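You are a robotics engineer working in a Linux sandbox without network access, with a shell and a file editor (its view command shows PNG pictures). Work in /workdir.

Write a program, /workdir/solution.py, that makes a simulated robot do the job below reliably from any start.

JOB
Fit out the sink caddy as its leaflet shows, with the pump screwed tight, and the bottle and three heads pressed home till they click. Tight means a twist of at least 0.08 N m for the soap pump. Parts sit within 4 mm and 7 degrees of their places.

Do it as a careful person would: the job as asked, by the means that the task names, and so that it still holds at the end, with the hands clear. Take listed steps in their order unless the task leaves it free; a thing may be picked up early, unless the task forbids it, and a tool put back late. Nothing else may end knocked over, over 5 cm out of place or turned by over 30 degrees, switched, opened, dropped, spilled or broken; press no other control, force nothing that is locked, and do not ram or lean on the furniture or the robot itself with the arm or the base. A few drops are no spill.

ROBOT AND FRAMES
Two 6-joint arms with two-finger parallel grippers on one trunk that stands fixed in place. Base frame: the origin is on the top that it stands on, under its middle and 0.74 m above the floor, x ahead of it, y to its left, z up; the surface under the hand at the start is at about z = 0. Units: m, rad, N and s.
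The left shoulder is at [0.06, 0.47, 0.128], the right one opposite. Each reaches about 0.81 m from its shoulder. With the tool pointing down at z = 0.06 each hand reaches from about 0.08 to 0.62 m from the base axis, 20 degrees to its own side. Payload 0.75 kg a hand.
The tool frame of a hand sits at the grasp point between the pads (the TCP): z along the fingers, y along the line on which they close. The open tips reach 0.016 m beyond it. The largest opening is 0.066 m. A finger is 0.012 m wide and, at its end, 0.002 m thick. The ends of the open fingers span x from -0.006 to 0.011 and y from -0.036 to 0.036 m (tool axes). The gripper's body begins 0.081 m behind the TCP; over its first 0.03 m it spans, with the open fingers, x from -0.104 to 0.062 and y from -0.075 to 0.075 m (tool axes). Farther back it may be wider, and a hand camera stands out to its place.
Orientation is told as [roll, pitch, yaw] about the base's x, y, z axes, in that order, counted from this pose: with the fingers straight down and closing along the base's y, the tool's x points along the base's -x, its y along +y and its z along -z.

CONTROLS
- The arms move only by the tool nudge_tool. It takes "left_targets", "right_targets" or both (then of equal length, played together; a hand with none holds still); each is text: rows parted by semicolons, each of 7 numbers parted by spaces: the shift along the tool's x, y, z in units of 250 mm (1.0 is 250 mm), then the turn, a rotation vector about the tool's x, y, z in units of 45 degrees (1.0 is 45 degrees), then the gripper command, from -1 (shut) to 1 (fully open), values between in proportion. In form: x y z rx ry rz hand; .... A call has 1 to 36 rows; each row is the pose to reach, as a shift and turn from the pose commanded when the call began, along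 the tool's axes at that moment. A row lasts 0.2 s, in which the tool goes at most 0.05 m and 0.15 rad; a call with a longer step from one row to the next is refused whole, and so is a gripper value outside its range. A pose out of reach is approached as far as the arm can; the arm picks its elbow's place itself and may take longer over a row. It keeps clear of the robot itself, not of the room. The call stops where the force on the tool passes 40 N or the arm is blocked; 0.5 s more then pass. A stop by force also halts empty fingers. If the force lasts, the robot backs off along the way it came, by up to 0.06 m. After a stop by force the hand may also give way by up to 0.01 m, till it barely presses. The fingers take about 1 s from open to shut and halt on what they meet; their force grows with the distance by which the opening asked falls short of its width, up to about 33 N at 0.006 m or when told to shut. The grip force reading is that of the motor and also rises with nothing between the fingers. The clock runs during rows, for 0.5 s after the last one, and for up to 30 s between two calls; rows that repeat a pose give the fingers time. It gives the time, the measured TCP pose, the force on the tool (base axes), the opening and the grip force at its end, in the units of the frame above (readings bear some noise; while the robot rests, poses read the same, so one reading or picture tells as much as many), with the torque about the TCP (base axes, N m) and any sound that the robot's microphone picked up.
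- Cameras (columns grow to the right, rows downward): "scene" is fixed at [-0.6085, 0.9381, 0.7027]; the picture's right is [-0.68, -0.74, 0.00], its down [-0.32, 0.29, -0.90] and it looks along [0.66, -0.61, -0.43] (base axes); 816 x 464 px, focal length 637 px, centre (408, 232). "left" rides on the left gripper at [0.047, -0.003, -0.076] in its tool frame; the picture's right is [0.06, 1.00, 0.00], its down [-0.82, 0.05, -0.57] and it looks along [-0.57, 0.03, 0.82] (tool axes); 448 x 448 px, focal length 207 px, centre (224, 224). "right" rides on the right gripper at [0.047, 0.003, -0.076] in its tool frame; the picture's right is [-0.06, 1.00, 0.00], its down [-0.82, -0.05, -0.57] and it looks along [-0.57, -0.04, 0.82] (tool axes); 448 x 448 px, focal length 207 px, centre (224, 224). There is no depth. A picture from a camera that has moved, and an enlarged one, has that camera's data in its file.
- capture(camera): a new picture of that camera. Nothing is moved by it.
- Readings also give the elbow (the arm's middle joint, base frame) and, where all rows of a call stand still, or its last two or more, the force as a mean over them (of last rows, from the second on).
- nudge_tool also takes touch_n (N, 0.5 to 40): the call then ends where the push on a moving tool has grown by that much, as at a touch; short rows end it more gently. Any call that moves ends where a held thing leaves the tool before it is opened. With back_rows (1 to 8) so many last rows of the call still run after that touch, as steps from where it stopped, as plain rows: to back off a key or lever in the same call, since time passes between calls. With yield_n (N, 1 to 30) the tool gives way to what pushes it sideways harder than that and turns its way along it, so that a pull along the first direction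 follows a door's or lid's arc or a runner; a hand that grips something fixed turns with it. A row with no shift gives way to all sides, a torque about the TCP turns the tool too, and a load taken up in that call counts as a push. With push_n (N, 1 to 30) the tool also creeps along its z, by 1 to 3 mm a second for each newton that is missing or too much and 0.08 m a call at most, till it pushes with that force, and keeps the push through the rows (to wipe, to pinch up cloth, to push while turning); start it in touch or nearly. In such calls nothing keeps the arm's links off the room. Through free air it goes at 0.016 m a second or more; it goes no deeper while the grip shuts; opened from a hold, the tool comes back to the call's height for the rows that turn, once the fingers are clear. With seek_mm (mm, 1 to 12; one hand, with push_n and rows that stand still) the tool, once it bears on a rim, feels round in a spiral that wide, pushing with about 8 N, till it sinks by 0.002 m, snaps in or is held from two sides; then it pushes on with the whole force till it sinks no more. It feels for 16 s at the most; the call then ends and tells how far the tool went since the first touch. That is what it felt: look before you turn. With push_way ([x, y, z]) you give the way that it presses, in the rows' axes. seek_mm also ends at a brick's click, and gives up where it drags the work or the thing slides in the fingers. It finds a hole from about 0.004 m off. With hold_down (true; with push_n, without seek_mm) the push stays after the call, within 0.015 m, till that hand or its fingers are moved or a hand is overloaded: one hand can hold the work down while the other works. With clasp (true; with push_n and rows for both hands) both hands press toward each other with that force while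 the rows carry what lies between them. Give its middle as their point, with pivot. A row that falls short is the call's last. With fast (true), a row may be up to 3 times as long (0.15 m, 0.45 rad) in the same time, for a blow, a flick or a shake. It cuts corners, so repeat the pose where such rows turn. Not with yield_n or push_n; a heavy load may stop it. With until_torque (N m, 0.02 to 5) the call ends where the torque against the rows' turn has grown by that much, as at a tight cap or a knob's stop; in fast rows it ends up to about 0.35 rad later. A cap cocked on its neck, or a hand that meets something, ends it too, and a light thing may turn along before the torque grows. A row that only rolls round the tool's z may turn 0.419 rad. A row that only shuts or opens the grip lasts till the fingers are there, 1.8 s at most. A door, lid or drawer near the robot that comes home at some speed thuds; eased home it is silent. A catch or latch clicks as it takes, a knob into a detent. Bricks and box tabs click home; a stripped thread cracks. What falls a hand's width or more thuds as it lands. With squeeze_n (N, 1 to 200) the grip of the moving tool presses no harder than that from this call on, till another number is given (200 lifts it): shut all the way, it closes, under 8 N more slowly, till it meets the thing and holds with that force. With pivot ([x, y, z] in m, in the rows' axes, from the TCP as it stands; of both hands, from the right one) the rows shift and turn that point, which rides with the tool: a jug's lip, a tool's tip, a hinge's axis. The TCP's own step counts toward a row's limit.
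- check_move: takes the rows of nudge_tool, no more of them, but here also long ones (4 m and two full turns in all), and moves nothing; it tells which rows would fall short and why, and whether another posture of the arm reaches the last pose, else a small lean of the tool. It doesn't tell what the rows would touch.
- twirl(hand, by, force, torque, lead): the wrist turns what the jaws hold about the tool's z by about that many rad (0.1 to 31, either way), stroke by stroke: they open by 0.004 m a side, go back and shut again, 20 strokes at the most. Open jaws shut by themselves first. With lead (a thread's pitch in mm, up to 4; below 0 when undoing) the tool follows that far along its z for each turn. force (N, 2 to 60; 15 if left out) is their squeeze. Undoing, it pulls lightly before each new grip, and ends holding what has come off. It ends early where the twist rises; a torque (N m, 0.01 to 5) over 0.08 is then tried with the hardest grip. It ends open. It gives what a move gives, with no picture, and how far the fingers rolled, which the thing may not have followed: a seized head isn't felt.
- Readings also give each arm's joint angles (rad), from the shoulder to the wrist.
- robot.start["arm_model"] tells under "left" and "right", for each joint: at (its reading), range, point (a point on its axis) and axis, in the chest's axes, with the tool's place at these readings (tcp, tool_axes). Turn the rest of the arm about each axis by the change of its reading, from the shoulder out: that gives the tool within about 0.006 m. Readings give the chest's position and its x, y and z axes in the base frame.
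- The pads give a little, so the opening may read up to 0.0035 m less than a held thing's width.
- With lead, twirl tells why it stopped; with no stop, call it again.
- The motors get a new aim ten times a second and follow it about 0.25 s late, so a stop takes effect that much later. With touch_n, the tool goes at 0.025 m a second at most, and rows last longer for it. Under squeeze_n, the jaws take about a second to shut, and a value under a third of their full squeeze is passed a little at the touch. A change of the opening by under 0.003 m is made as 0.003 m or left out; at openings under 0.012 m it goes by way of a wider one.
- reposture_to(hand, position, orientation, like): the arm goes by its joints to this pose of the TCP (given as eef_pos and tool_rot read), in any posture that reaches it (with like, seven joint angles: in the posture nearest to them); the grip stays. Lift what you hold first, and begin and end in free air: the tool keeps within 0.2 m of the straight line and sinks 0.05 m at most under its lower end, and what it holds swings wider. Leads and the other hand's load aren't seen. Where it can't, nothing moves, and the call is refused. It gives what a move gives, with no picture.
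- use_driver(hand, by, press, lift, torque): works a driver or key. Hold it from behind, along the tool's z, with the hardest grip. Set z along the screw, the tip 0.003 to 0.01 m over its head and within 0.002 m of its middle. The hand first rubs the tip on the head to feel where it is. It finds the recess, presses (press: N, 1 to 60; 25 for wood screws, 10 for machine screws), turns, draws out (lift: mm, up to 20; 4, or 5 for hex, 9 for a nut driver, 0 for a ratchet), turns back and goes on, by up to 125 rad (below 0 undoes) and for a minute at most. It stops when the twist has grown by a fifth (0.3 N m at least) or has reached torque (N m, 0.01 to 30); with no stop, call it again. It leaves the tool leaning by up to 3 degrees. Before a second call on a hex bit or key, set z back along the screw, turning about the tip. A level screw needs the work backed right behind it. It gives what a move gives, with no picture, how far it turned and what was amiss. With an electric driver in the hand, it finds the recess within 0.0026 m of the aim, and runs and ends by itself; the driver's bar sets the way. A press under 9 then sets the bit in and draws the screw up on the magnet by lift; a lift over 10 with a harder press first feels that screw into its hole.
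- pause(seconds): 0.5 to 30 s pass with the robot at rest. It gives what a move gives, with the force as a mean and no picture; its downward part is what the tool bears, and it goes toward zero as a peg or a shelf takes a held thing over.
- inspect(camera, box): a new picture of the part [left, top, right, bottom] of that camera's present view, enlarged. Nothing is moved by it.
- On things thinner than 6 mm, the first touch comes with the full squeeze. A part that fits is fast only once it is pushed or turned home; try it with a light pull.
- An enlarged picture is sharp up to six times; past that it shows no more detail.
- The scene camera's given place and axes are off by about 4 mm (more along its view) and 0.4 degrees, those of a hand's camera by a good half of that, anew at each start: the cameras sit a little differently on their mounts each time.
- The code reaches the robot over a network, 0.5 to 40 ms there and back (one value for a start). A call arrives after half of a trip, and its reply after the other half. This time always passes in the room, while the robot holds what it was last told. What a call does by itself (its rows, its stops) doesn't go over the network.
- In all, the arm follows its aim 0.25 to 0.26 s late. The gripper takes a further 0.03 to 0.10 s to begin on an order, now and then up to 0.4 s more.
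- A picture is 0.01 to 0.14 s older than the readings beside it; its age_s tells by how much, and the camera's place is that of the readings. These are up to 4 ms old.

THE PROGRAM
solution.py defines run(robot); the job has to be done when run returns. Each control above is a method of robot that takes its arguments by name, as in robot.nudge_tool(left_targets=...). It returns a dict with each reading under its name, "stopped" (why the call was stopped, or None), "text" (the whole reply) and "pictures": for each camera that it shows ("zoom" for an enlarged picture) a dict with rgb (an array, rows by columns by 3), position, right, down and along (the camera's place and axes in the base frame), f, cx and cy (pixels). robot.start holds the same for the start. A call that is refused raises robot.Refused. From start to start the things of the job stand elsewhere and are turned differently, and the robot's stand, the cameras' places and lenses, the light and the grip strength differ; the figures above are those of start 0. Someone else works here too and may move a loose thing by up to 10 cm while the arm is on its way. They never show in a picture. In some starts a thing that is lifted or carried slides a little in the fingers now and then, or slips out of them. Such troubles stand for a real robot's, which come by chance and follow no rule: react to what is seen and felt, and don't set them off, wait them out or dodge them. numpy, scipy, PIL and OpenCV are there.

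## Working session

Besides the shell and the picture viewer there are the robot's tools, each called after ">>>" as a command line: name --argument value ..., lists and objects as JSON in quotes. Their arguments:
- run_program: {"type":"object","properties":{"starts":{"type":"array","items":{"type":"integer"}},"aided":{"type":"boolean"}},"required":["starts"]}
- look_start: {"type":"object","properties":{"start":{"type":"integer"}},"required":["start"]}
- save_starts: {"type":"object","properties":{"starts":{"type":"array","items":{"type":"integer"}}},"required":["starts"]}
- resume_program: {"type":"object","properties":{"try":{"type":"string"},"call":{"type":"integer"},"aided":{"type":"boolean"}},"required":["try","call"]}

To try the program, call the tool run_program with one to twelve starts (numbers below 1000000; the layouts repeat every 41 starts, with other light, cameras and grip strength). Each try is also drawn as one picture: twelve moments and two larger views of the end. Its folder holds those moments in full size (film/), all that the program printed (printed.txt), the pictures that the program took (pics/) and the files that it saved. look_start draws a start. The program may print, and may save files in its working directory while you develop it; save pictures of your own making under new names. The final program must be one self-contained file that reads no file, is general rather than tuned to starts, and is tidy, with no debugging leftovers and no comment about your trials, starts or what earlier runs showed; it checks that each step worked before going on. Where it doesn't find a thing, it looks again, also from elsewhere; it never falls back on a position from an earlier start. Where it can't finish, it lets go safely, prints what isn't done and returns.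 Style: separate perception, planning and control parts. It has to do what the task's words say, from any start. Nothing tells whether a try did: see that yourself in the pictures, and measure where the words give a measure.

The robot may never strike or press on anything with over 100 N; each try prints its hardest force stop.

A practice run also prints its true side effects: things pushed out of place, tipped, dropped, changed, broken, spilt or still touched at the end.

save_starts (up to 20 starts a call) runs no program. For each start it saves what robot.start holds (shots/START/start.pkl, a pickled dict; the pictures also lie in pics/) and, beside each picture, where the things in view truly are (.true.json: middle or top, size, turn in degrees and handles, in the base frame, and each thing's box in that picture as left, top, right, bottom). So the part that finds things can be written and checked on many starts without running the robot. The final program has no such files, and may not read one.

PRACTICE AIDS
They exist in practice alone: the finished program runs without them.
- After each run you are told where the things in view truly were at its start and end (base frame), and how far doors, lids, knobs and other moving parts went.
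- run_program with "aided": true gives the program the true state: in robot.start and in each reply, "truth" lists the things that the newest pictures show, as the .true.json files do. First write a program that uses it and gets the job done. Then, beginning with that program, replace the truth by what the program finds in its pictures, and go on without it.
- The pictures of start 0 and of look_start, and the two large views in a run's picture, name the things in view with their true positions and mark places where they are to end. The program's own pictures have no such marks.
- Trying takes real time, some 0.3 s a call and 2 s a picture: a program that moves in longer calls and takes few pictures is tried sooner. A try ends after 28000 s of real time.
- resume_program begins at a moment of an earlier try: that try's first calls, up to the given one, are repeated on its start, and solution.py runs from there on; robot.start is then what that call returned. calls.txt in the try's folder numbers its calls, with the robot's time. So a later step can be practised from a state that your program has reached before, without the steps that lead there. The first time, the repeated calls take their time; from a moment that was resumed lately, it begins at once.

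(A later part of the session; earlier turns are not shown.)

```bash
cd /workdir; ls; ls dev dev/src; wc -l dev/src/*; cat dev/src/00_head.py
```

```text
dev
pics
runs
shots
solution.py
start0
dev:
base0.py
build.py
devtools.py
geo0.py
layouts.py
leaf.py
m.png
mont.py
plan.py
plan0.png
plan1.png
sol.py
src
st0.pkl
st4.pkl
st9.pkl
t1.py
t2.py
t3.py
t4.py
t5.py
t6.py
t7.py
t8.py

dev/src:
00_head.py
10_shapes.py
20_kinematics.py
30_vision.py
  286 dev/src/00_head.py
   47 dev/src/10_shapes.py
  110 dev/src/20_kinematics.py
  217 dev/src/30_vision.py
  660 total
"""Fits out the sink caddy in the order of its leaflet.

Perception fits known shapes to the edges in the pictures and calibrates both arms on the caddy.
Planning chooses hands, grasps, regrasps and free paths. Control carries them out and checks them.
Poses are 4 x 4 matrices in the base frame (m, rad); shapes are given in mm.
"""
import itertools
from dataclasses import dataclass, field
from functools import cached_property

import cv2
import numpy as np
from scipy.optimize import least_squares
from scipy.spatial import ConvexHull

MM = 0.001
DEG = np.pi / 180
UP = np.array([0.0, 0.0, 1.0])
SIDES = ("left", "right")


class Trouble(Exception):
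    """A step did not work as planned; the caller looks again and decides what to do."""


# ======================================================================================
# Geometry
# ======================================================================================

def pose(rotation=None, position=(0, 0, 0)):
    T = np.eye(4)
    if rotation is not None:
        T[:3, :3] = rotation
    T[:3, 3] = position
    return T


def shift(x=0.0, y=0.0, z=0.0):
    return pose(None, (x, y, z))


def spin(axis, angle):
    """The pose (or stack of poses) that turns by angle about coordinate axis 0, 1 or 2."""
    angle = np.asarray(angle, float)
    T = np.zeros(angle.shape + (4, 4))
    i, j = (axis + 1) % 3, (axis + 2) % 3
    T[..., 3, 3] = T[..., axis, axis] = 1
    T[..., i, i] = T[..., j, j] = np.cos(angle)
    T[..., j, i] = np.sin(angle)
    T[..., i, j] = -np.sin(angle)
    return T


def inverse(T):
    return np.linalg.inv(T)


def apply(T, points):
    """Points carried by a pose, or by each of a stack of poses."""
    points = np.asarray(points, float)
    if points.ndim == 1:
        return T[..., :3, :3] @ points + T[..., :3, 3]
    return points @ np.swapaxes(T[..., :3, :3], -1, -2) + T[..., None, :3, 3]


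def rotation_of(vector):
    return cv2.Rodrigues(np.array(vector, float))[0]


def vector_of(rotation):
    half = 0.5 * np.array([rotation[2, 1] - rotation[1, 2], rotation[0, 2] - rotation[2, 0],
                           rotation[1, 0] - rotation[0, 1]])
    sine, cosine = length(half), (np.trace(rotation) - 1) / 2
    if cosine < -0.99:
        return cv2.Rodrigues(np.ascontiguousarray(rotation))[0].ravel()
    return half * (np.arctan2(sine, cosine) / sine if sine > 1e-9 else 1.0)


def nudged(T, twist):
    """T shifted by twist[:3] and turned about its own origin by twist[3:] (base axes)."""
    return pose(rotation_of(twist[3:]) @ T[:3, :3], T[:3, 3] + twist[:3])


def twist_between(A, B):
    return np.r_[B[:3, 3] - A[:3, 3], vector_of(B[:3, :3] @ A[:3, :3].T)]


def raised(T, height):
    return shift(z=height) @ T


def length(v):
    return np.sqrt(np.sum(np.square(v), axis=-1))


def unit(v):
    return v / np.maximum(length(v), 1e-12)[..., None]


def angle_between(a, b):
    return np.arccos(np.clip(np.sum(unit(a) * unit(b), axis=-1), -1, 1))


DOWNWARD = spin(1, np.pi)


def ring(z, half_x, half_y=None, radius=None, count=48):
    """Corner points of a level rounded rectangle; a circle if only half_x is given."""
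    half_y = half_x if half_y is None else half_y
    radius = min(half_x, half_y) if radius is None else radius
    angle = (np.arange(count) + 0.5) * 2 * np.pi / count
    c, s = np.cos(angle), np.sin(angle)
    reach = radius / np.cos(np.pi / max(count, 24))
    return np.c_[np.sign(c) * (half_x - radius) + reach * c,
                 np.sign(s) * (half_y - radius) + reach * s, np.full(count, z)]


def loft(*rings, at=np.eye(4)):
    """A convex piece through rings (the arguments of ring), as a function of the fineness."""
    return lambda count: apply(at, np.vstack([ring(*r, count=count) for r in rings]))


def rounded(low, high, half_x, half_y, corner, edge, at=np.eye(4)):
    """A box with rounded upright corners and rounded top and bottom edges."""
    rings = []
    for angle in np.arange(4) * 30 * DEG:
        inset, rise = edge * (1 - np.sin(angle)), edge * (1 - np.cos(angle))
        size = (half_x - inset, half_y - inset, max(corner - inset, 0.05))
        rings += [(low + rise, *size), (high - rise, *size)]
    return loft(*rings, at=at)


def corners(*points):
    """A convex piece given by its corner points."""
    return lambda count: np.array(points, float)


def box(x, y, z):
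    return corners(*itertools.product(x, y, z))


class Solids:
    """Convex pieces, each as the planes that bound it and a ball around it."""

    def __init__(self, planes, sizes, centres, radii):
        self.planes, self.sizes, self.centres, self.radii = planes, sizes, centres, radii

    @classmethod
    def around(cls, clouds):
        planes = [np.unique(ConvexHull(c).equations.round(6) + 0.0, axis=0) for c in clouds]
        centres = np.array([(c.min(0) + c.max(0)) / 2 for c in clouds])
        radii = np.array([length(c - m).max() for c, m in zip(clouds, centres)])
        return cls(np.vstack(planes), np.array([len(p) for p in planes]), centres, radii)

    @classmethod
    def joined(cls, groups):
        names = ("planes", "sizes", "centres", "radii")
        return cls(*(np.concatenate([getattr(g, name) for g in groups]) for name in names))

    def placed(self, T, grow=0.0):
        planes = self.planes @ inverse(T) - [0, 0, 0, grow]
        return Solids(planes, self.sizes, apply(T, self.centres), self.radii + max(2 * grow, 0))

    def pieces(self):
        return np.split(self.planes, np.cumsum(self.sizes)[:-1])

    def distance(self, points):
        """A lower bound of each point's distance from each piece; negative inside."""
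        side = points @ self.planes[:, :3].T + self.planes[:, 3]
        return np.maximum.reduceat(side, np.cumsum(self.sizes) - self.sizes, axis=-1)

    def hide(self, points, eye):
        """Which of the points cannot be seen from eye."""
        hidden = np.zeros(len(points), bool)
        rays = points - eye
        to_centre = self.centres - eye
        along = np.clip(rays @ to_centre.T / np.sum(rays * rays, 1)[:, None], 0, 1)
        near = np.sum(to_centre ** 2, 1) - along * (2 * rays @ to_centre.T) \
            + along ** 2 * np.sum(rays * rays, 1)[:, None] < self.radii ** 2
        ends = np.cumsum(self.sizes)
        for k in np.flatnonzero(near.any(0)):
            rows = np.flatnonzero(near[:, k] & ~hidden)
            planes = self.planes[ends[k] - self.sizes[k]:ends[k]]
            at_point = points[rows] @ planes[:, :3].T + planes[:, 3]
            at_eye = planes[:, :3] @ eye + planes[:, 3]
            if at_eye.max() < 0:
                continue
            cross = at_point / (at_point - at_eye + 1e-12)
            enter = np.where(at_point > 0, np.where(at_eye > 0, 2.0, cross), 0.0).max(1)
            leave = np.where((at_point <= 0) & (at_eye > 0), cross, 1.0).min(1)
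            hidden[rows] = enter < leave
        return hidden


class Shape:
    """A rigid thing: convex pieces, and closed lines (marks) on its upward faces."""

    def __init__(self, pieces, marks=()):
        self.pieces, self.marks = pieces, marks

    @cached_property
    def clouds(self):
        return [piece(16) * MM for piece in self.pieces]

    @cached_property
    def solids(self):
        return Solids.around(self.clouds)

    @cached_property
    def points(self):
        return np.vstack(self.clouds)

    @cached_property
    def centre(self):
        return (self.points.min(0) + self.points.max(0)) / 2

    @cached_property
    def radius(self):
        return length(self.points - self.centre).max()

    def skin(self, spacing):
        """Points about this far apart all over the surface, and the normals there."""
        points, normals = [], []
        for cloud in self.clouds:
            hull = ConvexHull(cloud)
            for triangle, plane in zip(cloud[hull.simplices], hull.equations):
                steps = int(length(triangle - np.roll(triangle, 1, 0)).max() / spacing * 1.5) + 1
                i, j = np.triu_indices(steps + 1)
                points.append(np.c_[i, j - i, steps - j] / steps @ triangle)
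                normals.append(np.tile(plane[:3], (len(i), 1)))
        points, normals = np.vstack(points), np.vstack(normals)
        outside = self.solids.distance(points + 0.3 * MM * normals).min(1) > 0
        points, normals = points[outside], normals[outside]
        order = np.argsort(-length(points - self.centre))
        keep = order[np.unique(np.round(points[order] / spacing), axis=0, return_index=True)[1]]
        return points[keep], normals[keep]

    @cached_property
    def edges(self):
        """Samples on all edges: point, direction, the normals of both faces, sharpness and the
        spacing up to which the sample is used. Any leading part is an even choice."""
        fine = [piece(48) * MM for piece in self.pieces]
        solids = Solids.around(fine)
        lines = []
        for k, cloud in enumerate(fine):
            hull = ConvexHull(cloud)
            normals = hull.equations[:, :3]
            face, corner = np.nonzero(hull.neighbors > np.arange(len(normals))[:, None])
            other = hull.neighbors[face, corner]
            bend = angle_between(normals[face], normals[other])
            ends = [cloud[hull.simplices[face, (corner + i) % 3]] for i in (1, 2)]
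            lines.append(np.c_[ends[0], ends[1], normals[face], normals[other], bend > 40 * DEG,
                               np.full(len(bend), k)][bend > DEG])
        for mark in self.marks:
            rest = np.tile([0, 0, 1, 0, 0, 1, 1, -1], (len(mark), 1))
            lines.append(np.c_[mark * MM, np.roll(mark, -1, 0) * MM, rest])
        lines = np.vstack(lines)
        span = length(lines[:, 3:6] - lines[:, :3])
        counts = np.ceil(span / (1.5 * MM)).astype(int)
        index = np.repeat(np.arange(len(lines)), counts)
        share = np.concatenate([(np.arange(n) + 0.5) / n for n in counts])
        lines = lines[index]
        run = lines[:, 3:6] - lines[:, :3]
        points = lines[:, :3] + share[:, None] * run
        buried = (solids.distance(points) < 0.05 * MM) & (np.arange(len(fine)) != lines[:, 13:])
        spacing = (span / counts)[index] / ((np.arange(len(index)) * 0.618034 + 0.3) % 1 + 1e-6)
        order = np.argsort(-spacing)
        order = order[~buried.any(1)[order] | (lines[order, 13] < 0)]
        return (points[order], unit(run[order]), lines[order, 6:9], lines[order, 9:12],
                lines[order, 12] > 0, spacing[order])

    @cached_property
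    def core(self):
        return self.solids.placed(np.eye(4), -0.25 * MM)

    def outline(self, T, eye, spacing):
        """Points and directions (own frame) of the edges that show from eye when it stands at T."""
        eye = apply(inverse(T), eye)
        count = np.searchsorted(-self.edges[5], -spacing)
        points, ways, first, second, sharp, _ = (a[:count] for a in self.edges)
        sight = eye - points
        front, back = np.sum(first * sight, 1) > 0, np.sum(second * sight, 1) > 0
        keep = np.flatnonzero((front != back) | (sharp & front))
        keep = keep[np.abs(np.sum(unit(sight[keep]) * ways[keep], 1)) < 0.93]
        keep = keep[~self.core.hide(points[keep], eye)]
        return points[keep], ways[keep]
```

```bash
cd /workdir; cat dev/src/10_shapes.py dev/src/20_kinematics.py
```

```text
# ======================================================================================
# The things of the job and the robot's own shape. A part's z is up when it is fitted.
# ======================================================================================

RIM = 42 * MM
BOTTLE_X, SLOT_X, PAD_X, HOLE_X = -113, (-39.5, -4.5), (-57, -22, 13), (62, 118)


def pad_well():
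    """The rim of the pads' well with the notches for the dividers."""
    line = ring(42, 50, 30, 3, count=16) + [-22, 0, 0]
    notches = np.array([[x + dx, y, 42] for x in SLOT_X[::-1]
                        for dx, y in ((2.3, 30), (2.3, 35), (-2.3, 35), (-2.3, 30))])
    return np.vstack([line[:4], notches, line[4:12], notches[::-1] * [1, -1, 1], line[12:]])


def handle(top):
    return Shape([loft((0, 11.5), (2, 13), (42, 13), (56, 8.5)), loft((56, 8.5), (top - 22, 8.5)),
                  loft((top - 22, 8.5), (top - 12, 10)),
                  loft((top - 12, 4.5), (top - 3, 4.5), (top, 2.5))])


CADDY = Shape([loft((0, 150, 44, 12), (42, 150, 44, 12))],
              [ring(42, 27.5, 27.5, 3, count=16) + [BOTTLE_X, 0, 0], pad_well()]
              + [ring(42, 13.5) + [x, 0, 0] for x in HOLE_X])
BLOCK = Shape([loft((0, 75, 44, 6), (30, 75, 44, 6)), loft((30, 19), (68, 19), at=shift(45))],
              [ring(68, 3.5) + [45, 0, 0]])
LEAFLET = Shape([corners(*[(x, y, z) for x in (-210, 210)
                           for y, z in ((-96, 2), (-93, 0), (38, 265), (41, 263))]),
                 box((-210, 210), (-93, 96), (0, 2))])
DIVIDER = Shape([rounded(0, 56, 2, 34.5, 1.5, 1.5)])
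BOTTLE = Shape([rounded(0, 82, 27, 27, 5, 5), loft((82, 12), (96, 12))], [ring(96, 8.5)])
PUMP = Shape([loft((0, 1), (4, 3), (66, 3)), loft((66, 17), (82, 17), (84, 15)),
              loft((84, 8.5), (92, 8.5)), loft((92, 4.5), (101, 4.5), (104, 2.5))])
PUMP_HEAD = Shape([loft((0, 13), (21, 13)), rounded(12, 20, 14, 5.5, 1, 1, at=shift(26))])
DISH_HANDLE, CUP_HANDLE = handle(107), handle(127)
DISH_HEAD = Shape([loft((0, 14), (20, 14)), loft((20, 21), (25, 21)), loft((25, 18), (43, 20))])
CUP_HEAD = Shape([loft((0, 14), (18, 14)), loft((18, 17), (21, 20), (56, 20), (60, 16))])
PAD = Shape([rounded(-13, 13, 42.5, 28, 8, 4, at=shift(z=42.5) @ spin(1, np.pi / 2))])

FINGER = Shape([corners((-6, 0, 16), (6, 0, 16), (-6, 2, 16), (6, 2, 16), (-22, 8, -50),
                        (28, 8, -50), (-22, 26, -50), (28, 26, -50), (-22, 8, -68), (20, 8, -68),
                        (-22, 26, -68), (20, 26, -68))])
PALM = Shape([box((-20, 20), (-75, 75), (-95, -68)), box((-35, 20), (-18, 18), (-178, -95)),
              box((38, 62), (-10, 10), (-92, -74)), box((-120, -35), (-22, 22), (-142, -95))])


class Kinematics:
    """One arm's geometry: a waist, two links in an upright plane and a three-axis wrist.
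    base, offsets and mount hold what calibration finds; they start out as the robot tells."""

    def __init__(self, side, start):
        model = start["arm_model"][side]
        points, angles = np.array(model["point"]), model["at"]
        self.sign = np.sign(model["axis"][0][2])
        self.limits = np.delete(model["range"], 2, axis=0).T
        self.shoulder = points[1] + start["chest position"]
        upper = points[3] - points[1]
        self.upper, self.fore = length(upper), length(points[5] - points[3])
        self.hand = length(np.array(model["tcp"]) - points[5])
        self.crook = np.arctan2(length(upper[:2]), upper[2]) - angles[1]
        self.told_base = pose(None, self.shoulder)
        self.told_mount = inverse(read_pose(start, side)) @ camera_pose(start["pictures"][side])
        self.set_errors(np.zeros(18))

    def set_errors(self, errors):
        self.errors = errors
        self.base, self.offsets = nudged(self.told_base, errors[:6]), errors[6:12]
        self.mount = nudged(self.told_mount, errors[12:])

    def chain(self, base, q):
        q, s = np.moveaxis(np.asarray(q), -1, 0), self.sign
        upper = base @ spin(2, s * q[0]) @ spin(1, q[1] + self.crook)
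        fore = upper @ shift(z=self.upper) @ spin(1, q[2] - self.crook)
        wrist = fore @ shift(z=self.fore) @ spin(2, s * q[3]) @ spin(1, q[4])
        return upper, fore, wrist, wrist @ spin(2, s * q[5]) @ shift(z=self.hand)

    def links(self, q):
        """True frames of upper arm, forearm, wrist and tool at these joint readings."""
        return self.chain(self.base, q + self.offsets)

    def tool(self, q):
        return self.links(q)[3]

    def told_tool(self, q):
        """The tool's pose as the robot itself reckons it."""
        return self.chain(self.told_base, q)[3]

    def jacobian(self, q, point=None):
        upper, fore, wrist, tool = self.links(q)
        point = tool[:3, 3] if point is None else point
        axes = np.array([self.sign * self.base[:3, 2], upper[:3, 1], upper[:3, 1],
                         self.sign * fore[:3, 2], wrist[:3, 1], self.sign * tool[:3, 2]])
        origins = np.array([link[:3, 3] for link in (upper, upper, fore, fore, wrist, wrist)])
        return np.vstack([np.cross(axes, point - origins).T, axes.T])

    def solve(self, T):
        """Joint readings that truly bring the tool to T (a pose or a stack), and how much room
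        (rad) is left to the nearest limit or singular posture; negative if out of reach."""
        T = inverse(self.base) @ T
        wrist = T[..., :3, 3] - self.hand * T[..., :3, 2]
        heading = np.arctan2(wrist[..., 1], wrist[..., 0])
        cosine = (length(wrist) ** 2 - self.upper ** 2 - self.fore ** 2) / (2 * self.upper * self.fore)
        bend = np.arccos(np.clip(cosine, -1, 1))
        out = length(wrist[..., :2])
        lean = np.arctan2(out, wrist[..., 2]) \
            - np.arctan2(self.fore * np.sin(bend), self.upper + self.fore * np.cos(bend))
        M = spin(1, -lean - bend) @ spin(2, -heading) @ T
        s = self.sign
        q = np.stack([s * heading, lean - self.crook, bend + self.crook,
                      s * np.arctan2(M[..., 1, 2], M[..., 0, 2]), np.arccos(np.clip(M[..., 2, 2], -1, 1)),
                      s * np.arctan2(M[..., 2, 1], -M[..., 2, 0])], -1) - self.offsets
        room = np.minimum(q - self.limits[0], self.limits[1] - q).min(-1)
        awkward = np.minimum.reduce([bend - 0.2, q[..., 4] - 0.25, 2.3 - np.abs(q[..., 3]),
                                     2.0 - np.abs(heading), 5 * (out - 0.12)])
        return q, np.minimum(room, awkward)

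    def joints(self, reading, side):
        """The joint readings, refined with the finer reading of the tool's pose."""
        q = np.delete(reading[side + "_joint angles"], 2)
        miss = twist_between(self.told_tool(q), read_pose(reading, side))
        weights = np.array([1e4, 1e4, 1e4, 2e3, 2e3, 2e3])
        J = self.jacobian(q) * weights[:, None]
        return q + np.linalg.solve(J.T @ J + np.eye(6) * 3e5, J.T @ (miss * weights))


def read_pose(reading, side):
    roll, pitch, yaw = reading[side + "_tool_rot"]
    return shift(*reading[side + "_eef_pos"]) @ spin(2, yaw) @ spin(1, pitch) @ spin(0, roll) @ DOWNWARD


def camera_pose(picture):
    u, _, v = np.linalg.svd(np.c_[picture["right"], picture["down"], picture["along"]])
    return pose(u @ v, picture["position"])


def finger_poses(tool, gap):
    """Frames of both fingers; the second is the mirror image of the first."""
    return tool @ shift(y=gap / 2), tool @ np.diag([1.0, -1, 1, 1]) @ shift(y=gap / 2)


UPPER_ARM = Shape([box((-45, 30), (-35, 35), (0, 330))])
FOREARM = Shape([box((-28, 28), (-35, 35), (-30, 325))])
FOOT = Shape([loft((-128, 100), (-118, 100)), loft((-118, 72), (-70, 72)), loft((-70, 55), (30, 55))])
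POLE = Shape([loft((0, 48), (95, 45)), corners(*[(x + dx, y, z) for x, z in ((0, 90), (-190, 650))
                                                 for dx in (-25, 25) for y in (-25, 25)])])


def arm_solids(kinematics, q, gap):
    """What one arm hides from the cameras."""
    upper, fore, _, tool = kinematics.links(q)
    groups = [FINGER.solids.placed(T, 0.7 * MM) for T in finger_poses(tool, gap)]
    groups += [shape.solids.placed(T, 2 * MM) for shape, T in
               ((PALM, tool), (UPPER_ARM, upper), (FOREARM, fore), (FOOT, kinematics.base))]
    return Solids.joined(groups)
```

```bash
cd /workdir; cat dev/src/30_vision.py; cat dev/build.py dev/devtools.py
```

```text
# ======================================================================================
# Perception: pictures, edges and the fitting of shapes
# ======================================================================================

@dataclass(eq=False)
class Station:
    """A camera standing still, with the state of the robot at that time."""
    camera: str
    joints: dict
    gaps: dict
    pose: np.ndarray = None
    robot: Solids = None


class View:
    """One picture, plain or enlarged, from a station."""

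    def __init__(self, station, picture):
        self.station = station
        self.rgb = np.ascontiguousarray(picture["rgb"][..., :3])
        self.focal = picture["f"]
        self.centre = np.array([picture["cx"], picture["cy"]]) - 0.5
        self.size = np.array(self.rgb.shape[1::-1])

    @property
    def eye(self):
        return self.station.pose[:3, 3]

    def project(self, points, camera=None):
        """Pixel places and depths of points in the base frame."""
        camera = self.station.pose if camera is None else camera
        local = (points - camera[:3, 3]) @ camera[:3, :3]
        depth = np.maximum(local[..., 2], 1e-4)
        return self.centre + self.focal * local[..., :2] / depth[..., None], depth

    def rays(self, pixels):
        local = np.c_[(pixels - self.centre) / self.focal, np.ones(len(pixels))]
        return local @ self.station.pose[:3, :3].T

    def holds(self, pixels, border=3):
        return np.all((pixels >= border) & (pixels <= self.size - 1 - border), axis=-1)

    def shows(self, points, blockers=()):
        """Which points are in the picture and hidden neither by the robot nor by the blockers."""
        seen = self.holds(self.project(points)[0])
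        for solids in (self.station.robot, *blockers):
            seen[seen] = ~solids.hide(points[seen], self.eye)
        return seen

    def pixel_size(self, point):
        return self.project(point)[1] / self.focal

    def contrast(self, blur):
        """Brightness and two colour differences, smoothed."""
        mix = np.array([[0.3, 0.45, 0.25], [0.9, -0.9, 0], [-0.35, -0.35, 0.7]], np.float32)
        return cv2.GaussianBlur(cv2.transform(self.rgb.astype(np.float32), mix), (0, 0), blur)

    def grain(self, blur):
        """Direction of the edges as (cos, sin) of its double angle, spread over blur pixels."""
        image = self.contrast(max(0.8, blur / 3))
        gx, gy = (cv2.Sobel(image, -1, *d, scale=1 / 8) for d in ((1, 0), (0, 1)))
        xx, yy, xy = (cv2.transform(a * b, np.ones((1, 3))) for a, b in ((gx, gx), (gy, gy), (gx, gy)))
        power = xx + yy
        scale = 1 / (0.3 * power + 0.7 * cv2.dilate(power, np.ones((3, 3))) + 5)
        return cv2.GaussianBlur(np.dstack([(yy - xx) * scale, -2 * xy * scale]), (0, 0), blur) \
            * max(1.0, min(blur, 3.0))


def lookup(image, pixels, border=cv2.BORDER_CONSTANT):
    """The image's values at pixel places of any array shape."""
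    places = pixels.astype(np.float32).reshape(-1, pixels.shape[-2], 2)
    values = [cv2.remap(image, places[i:i + 30000], None, cv2.INTER_LINEAR, borderMode=border)
              for i in range(0, len(places), 30000)]
    return np.concatenate(values).reshape(pixels.shape[:-1] + image.shape[2:])


def edges_near(view, pixels, normals, reach):
    """Up to three edges across each pixel within reach (px): their offsets and merits."""
    step = np.maximum(0.5, reach / 14)
    typical = float(np.median(step))
    stride = max(1.0, typical)
    across = np.arange(-16, 17) * step[:, None]
    sideways = normals[:, None, ::-1] * [-1, 1] * (np.arange(-2, 3) * stride)[:, None]
    places = pixels[:, None, None] + sideways[:, :, None] + (across[..., None] * normals[:, None])[:, None]
    patch = lookup(view.contrast(max(0.7, 0.7 * typical)), places, cv2.BORDER_REPLICATE)
    profile = patch.mean(1)
    slope = length(profile[:, 2:] - profile[:, :-2]) / (2 * step[:, None])
    skew = length(patch[:, 3:].mean(1) - patch[:, :2].mean(1))[:, 1:-1] / (3 * stride)
    before, here, after = slope[:, :-2], slope[:, 1:-1], slope[:, 2:]
    strength = np.where((here > before) & (here >= after), (here - 1.5 * skew[:, 1:-1]) * stride, 0)
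    best = np.argsort(-strength, 1)[:, :3]
    before, here, after, strength = (np.take_along_axis(a, best, 1) for a in (before, here, after, strength))
    peak = 0.5 * (before - after) / np.minimum(before - 2 * here + after, -1e-6)
    strength = np.maximum(strength - 0.8, 0)
    merit = strength / (0.5 * strength + 0.5 * strength[:, :1] + 2.0)
    return (best - 14 + np.clip(peak, -0.5, 0.5)) * step[:, None], merit


def certainty(shift_doubt, turn_doubt, axes=np.eye(3)):
    """The information matrix of a pose with these standard deviations along and about axes."""
    frame = np.kron(np.eye(2), axes)
    doubts = np.r_[np.ones(3) * shift_doubt, np.ones(3) * turn_doubt]
    return frame @ np.diag(doubts ** -2.0) @ frame.T


def on_table(shift_doubt, turn_doubt):
    return certainty((shift_doubt, shift_doubt, 0.02 * MM), (1e-4, 1e-4, turn_doubt))


@dataclass(eq=False)
class Guess:
    """A shape's pose while it is being fitted. prior tells how sure the first pose is, for
    shifts of the pivot (own frame) and turns about it. Fitting fills in the rest."""
    shape: Shape
    pose: np.ndarray
    prior: np.ndarray
    pivot: np.ndarray = None
    support: float = 0.0
    seen: float = 0.0
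    doubt: np.ndarray = None

    def __post_init__(self):
        self.pivot = self.shape.centre if self.pivot is None else np.asarray(self.pivot, float)

    @property
    def frame(self):
        return self.pose @ shift(*self.pivot)

    def spread(self, point):
        """The largest standard deviation of a point (own frame) in any direction."""
        lever = np.c_[np.eye(3), np.cross(np.eye(3), self.pose[:3, :3] @ (point - self.pivot)).T]
        return np.sqrt(np.linalg.eigvalsh(lever @ self.doubt @ lever.T)[-1])


class Match:
    """The edges of one guess in one view, each with the picture's edges near it."""

    def __init__(self, guess, view, blockers, reach):
        self.guess, self.view = guess, view
        self.spacing = max(2 * MM, 3 * view.pixel_size(guess.frame[:3, 3]), guess.shape.radius / 45)
        points, ways = guess.shape.outline(guess.pose, view.eye, self.spacing)
        seen = view.shows(apply(guess.pose, points), blockers)
        self.points, ways = points[seen], ways[seen]
        if len(self.points):
            self.pixels, depth = view.project(apply(guess.pose, self.points))
            ahead = view.project(apply(guess.pose, self.points + 1e-4 * ways))[0]
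            self.normals = unit(ahead - self.pixels)[:, ::-1] * [-1, 1]
            self.scale = depth / view.focal
            self.offsets, self.merits = edges_near(view, self.pixels, self.normals, reach / self.scale)

    def pull(self, width):
        """Per sample: the miss (m), how well it is matched, its standard deviation, the point
        and the direction in which moving the point changes the miss."""
        camera = self.view.station.pose
        points = apply(self.guess.pose, self.points)
        pixels = self.view.project(points)[0]
        misses = (self.offsets - np.sum((pixels - self.pixels) * self.normals, 1)[:, None]) \
            * self.scale[:, None]
        noise = np.hypot(0.45 * self.scale, 0.25 * MM)
        weights = self.merits * np.exp(-0.5 * (misses / np.maximum(width, 1.2 * noise)[:, None]) ** 2)
        total = weights.sum(1)
        depthwise = -np.sum(self.normals * (pixels - self.view.centre), 1) / self.view.focal
        return (np.sum(weights * misses, 1) / (total + 1e-9), total / (total + 0.12),
                np.maximum(noise, width), points, np.c_[self.normals, depthwise] @ camera[:3, :3].T)


def fit(guesses, views, reaches, blockers=(), loose=None):
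    """Moves the guesses, and the stations in loose (station: prior), till the edges agree.
    Each of the reaches is one round with edges sought that far. Returns, per loose station,
    the information that the pictures gave about it."""
    loose = loose or {}
    slots = {item: slice(6 * i, 6 * i + 6) for i, item in enumerate([*guesses, *loose])}
    priors = {**{g: g.prior for g in guesses}, **loose}
    frame = lambda item: item.pose if item in loose else item.frame
    origins = {item: frame(item) for item in slots}
    for reach in reaches:
        solids = {g: g.shape.solids.placed(g.pose, 0.7 * MM) for g in guesses}
        matches = [Match(g, view, [*blockers, *(solids[o] for o in guesses if o is not g)], reach)
                   for g in guesses for view in views]
        matches = [m for m in matches if len(m.points)]
        for width in reach * np.array([0.5, 0.4, 0.3, 0.25, 0.2]):
            evidence, push = np.zeros((6 * len(slots),) * 2), np.zeros(6 * len(slots))
            for match in matches:
                miss, matched, noise, points, ways = match.pull(width)
                J = np.zeros((len(miss), len(push)))
                for item, sign in ((match.guess, 1), (match.view.station, -1)):
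                    if item in slots:
                        J[:, slots[item]] = sign * np.c_[ways, np.cross(points - frame(item)[:3, 3], ways)]
                weighted = J.T * (0.3 * matched / noise ** 2)
                evidence += weighted @ J
                push += weighted @ miss
            total = evidence.copy()
            for item, slot in slots.items():
                total[slot, slot] += priors[item]
                push[slot] -= priors[item] @ twist_between(origins[item], frame(item))
            step = np.linalg.solve(total, push)
            for item, slot in slots.items():
                moved = nudged(frame(item), step[slot])
                item.pose = moved if item in loose else moved @ shift(*-item.pivot)
    doubt = np.linalg.inv(total)
    for g in guesses:
        marks = [(m.pull(0.5 * MM)[1], m.spacing) for m in matches if m.guess is g]
        g.seen = sum(len(a) * spacing for a, spacing in marks)
        g.support = sum(np.sum(a > 0.5) * spacing for a, spacing in marks) / max(g.seen, 1e-9)
        g.doubt = doubt[slots[g], slots[g]]
    return {station: evidence[slots[station], slots[station]] for station in loose}


def edge_agreement(view, grain, points, ways, moves):
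    """For each of the moves (poses) the summed agreement of the moved edges with the picture's."""
    pixels = view.project(apply(moves, points))[0]
    run = view.project(points + 1e-4 * ways)[0] - view.project(points)[0]
    angle = 2 * np.arctan2(run[:, 1], run[:, 0])
    found = lookup(grain, pixels)
    return np.minimum(found[..., 0] * np.cos(angle) + found[..., 1] * np.sin(angle), 0.7).sum(-1)
import glob,sys,re
def source(final=False,extra=(),upto='99'):
    out=[]
    for f in [f for f in sorted(glob.glob('/workdir/dev/src/*.py')) if f.split('/')[-1][:2]<=upto]+list(extra):
        for l in open(f):
            if final and l.rstrip().endswith('#DEV'): continue
            out.append(l)
    return ''.join(out)
if __name__=='__main__':
    a=sys.argv[1:]
    if a==['final']: s=source(True)
    else: s=source(False,['/workdir/dev/devtools.py']+a)
    open('/workdir/solution.py','w').write(s); open('/workdir/dev/sol.py','w').write(source(False,['/workdir/dev/devtools.py']))
    compile(s,'solution.py','exec'); print(len(s.splitlines()),'lines')


# ---- dev only ----
import pickle, time, os, sys, glob, json
np.set_printoptions(suppress=True, precision=2, linewidth=200)


class Log:
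    def __init__(s, robot):
        s.robot = robot; s.start = robot.start; s.Refused = robot.Refused; s.n = 0; s.log = []; s.keep('start', {}, robot.start, 0)

    def keep(s, name, kw, r, dt):
        r = dict(r); r['pictures'] = {c: {k: v for k, v in p.items() if k != 'rgb'} for c, p in r.get('pictures', {}).items()}
        s.log.append((s.n, name, kw, r, dt))

    def __getattr__(s, name):
        def f(**kw):
            t = time.time(); r = getattr(s.robot, name)(**kw); s.n += 1; s.keep(name, kw, r, time.time() - t); return r
        return f

    def save(s):
        pickle.dump(s.log, open('log.pkl', 'wb'))


def overlay(view, items, scale=2, blockers=(), robot=False, crop=None):
    im = cv2.resize(view.rgb[..., ::-1], None, fx=scale, fy=scale, interpolation=cv2.INTER_CUBIC)
    for k, (shape, T) in enumerate(items):
        pts = apply(T, shape.outline(T, view.eye, max(1 * MM, 5 / scale * view.pixel_size(T[:3, 3])))[0])
        if not len(pts): continue
        seen = view.shows(pts, blockers) if not robot else np.ones(len(pts), bool)
        for u, s in zip(view.project(pts)[0], seen):
            if view.holds(u, 0): cv2.circle(im, tuple(((u + .5) * scale * 16 - 8).astype(int)), 14, (0, 0, 255) if s else (255, 128, 0), -1, cv2.LINE_AA, 4)
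    return im
```

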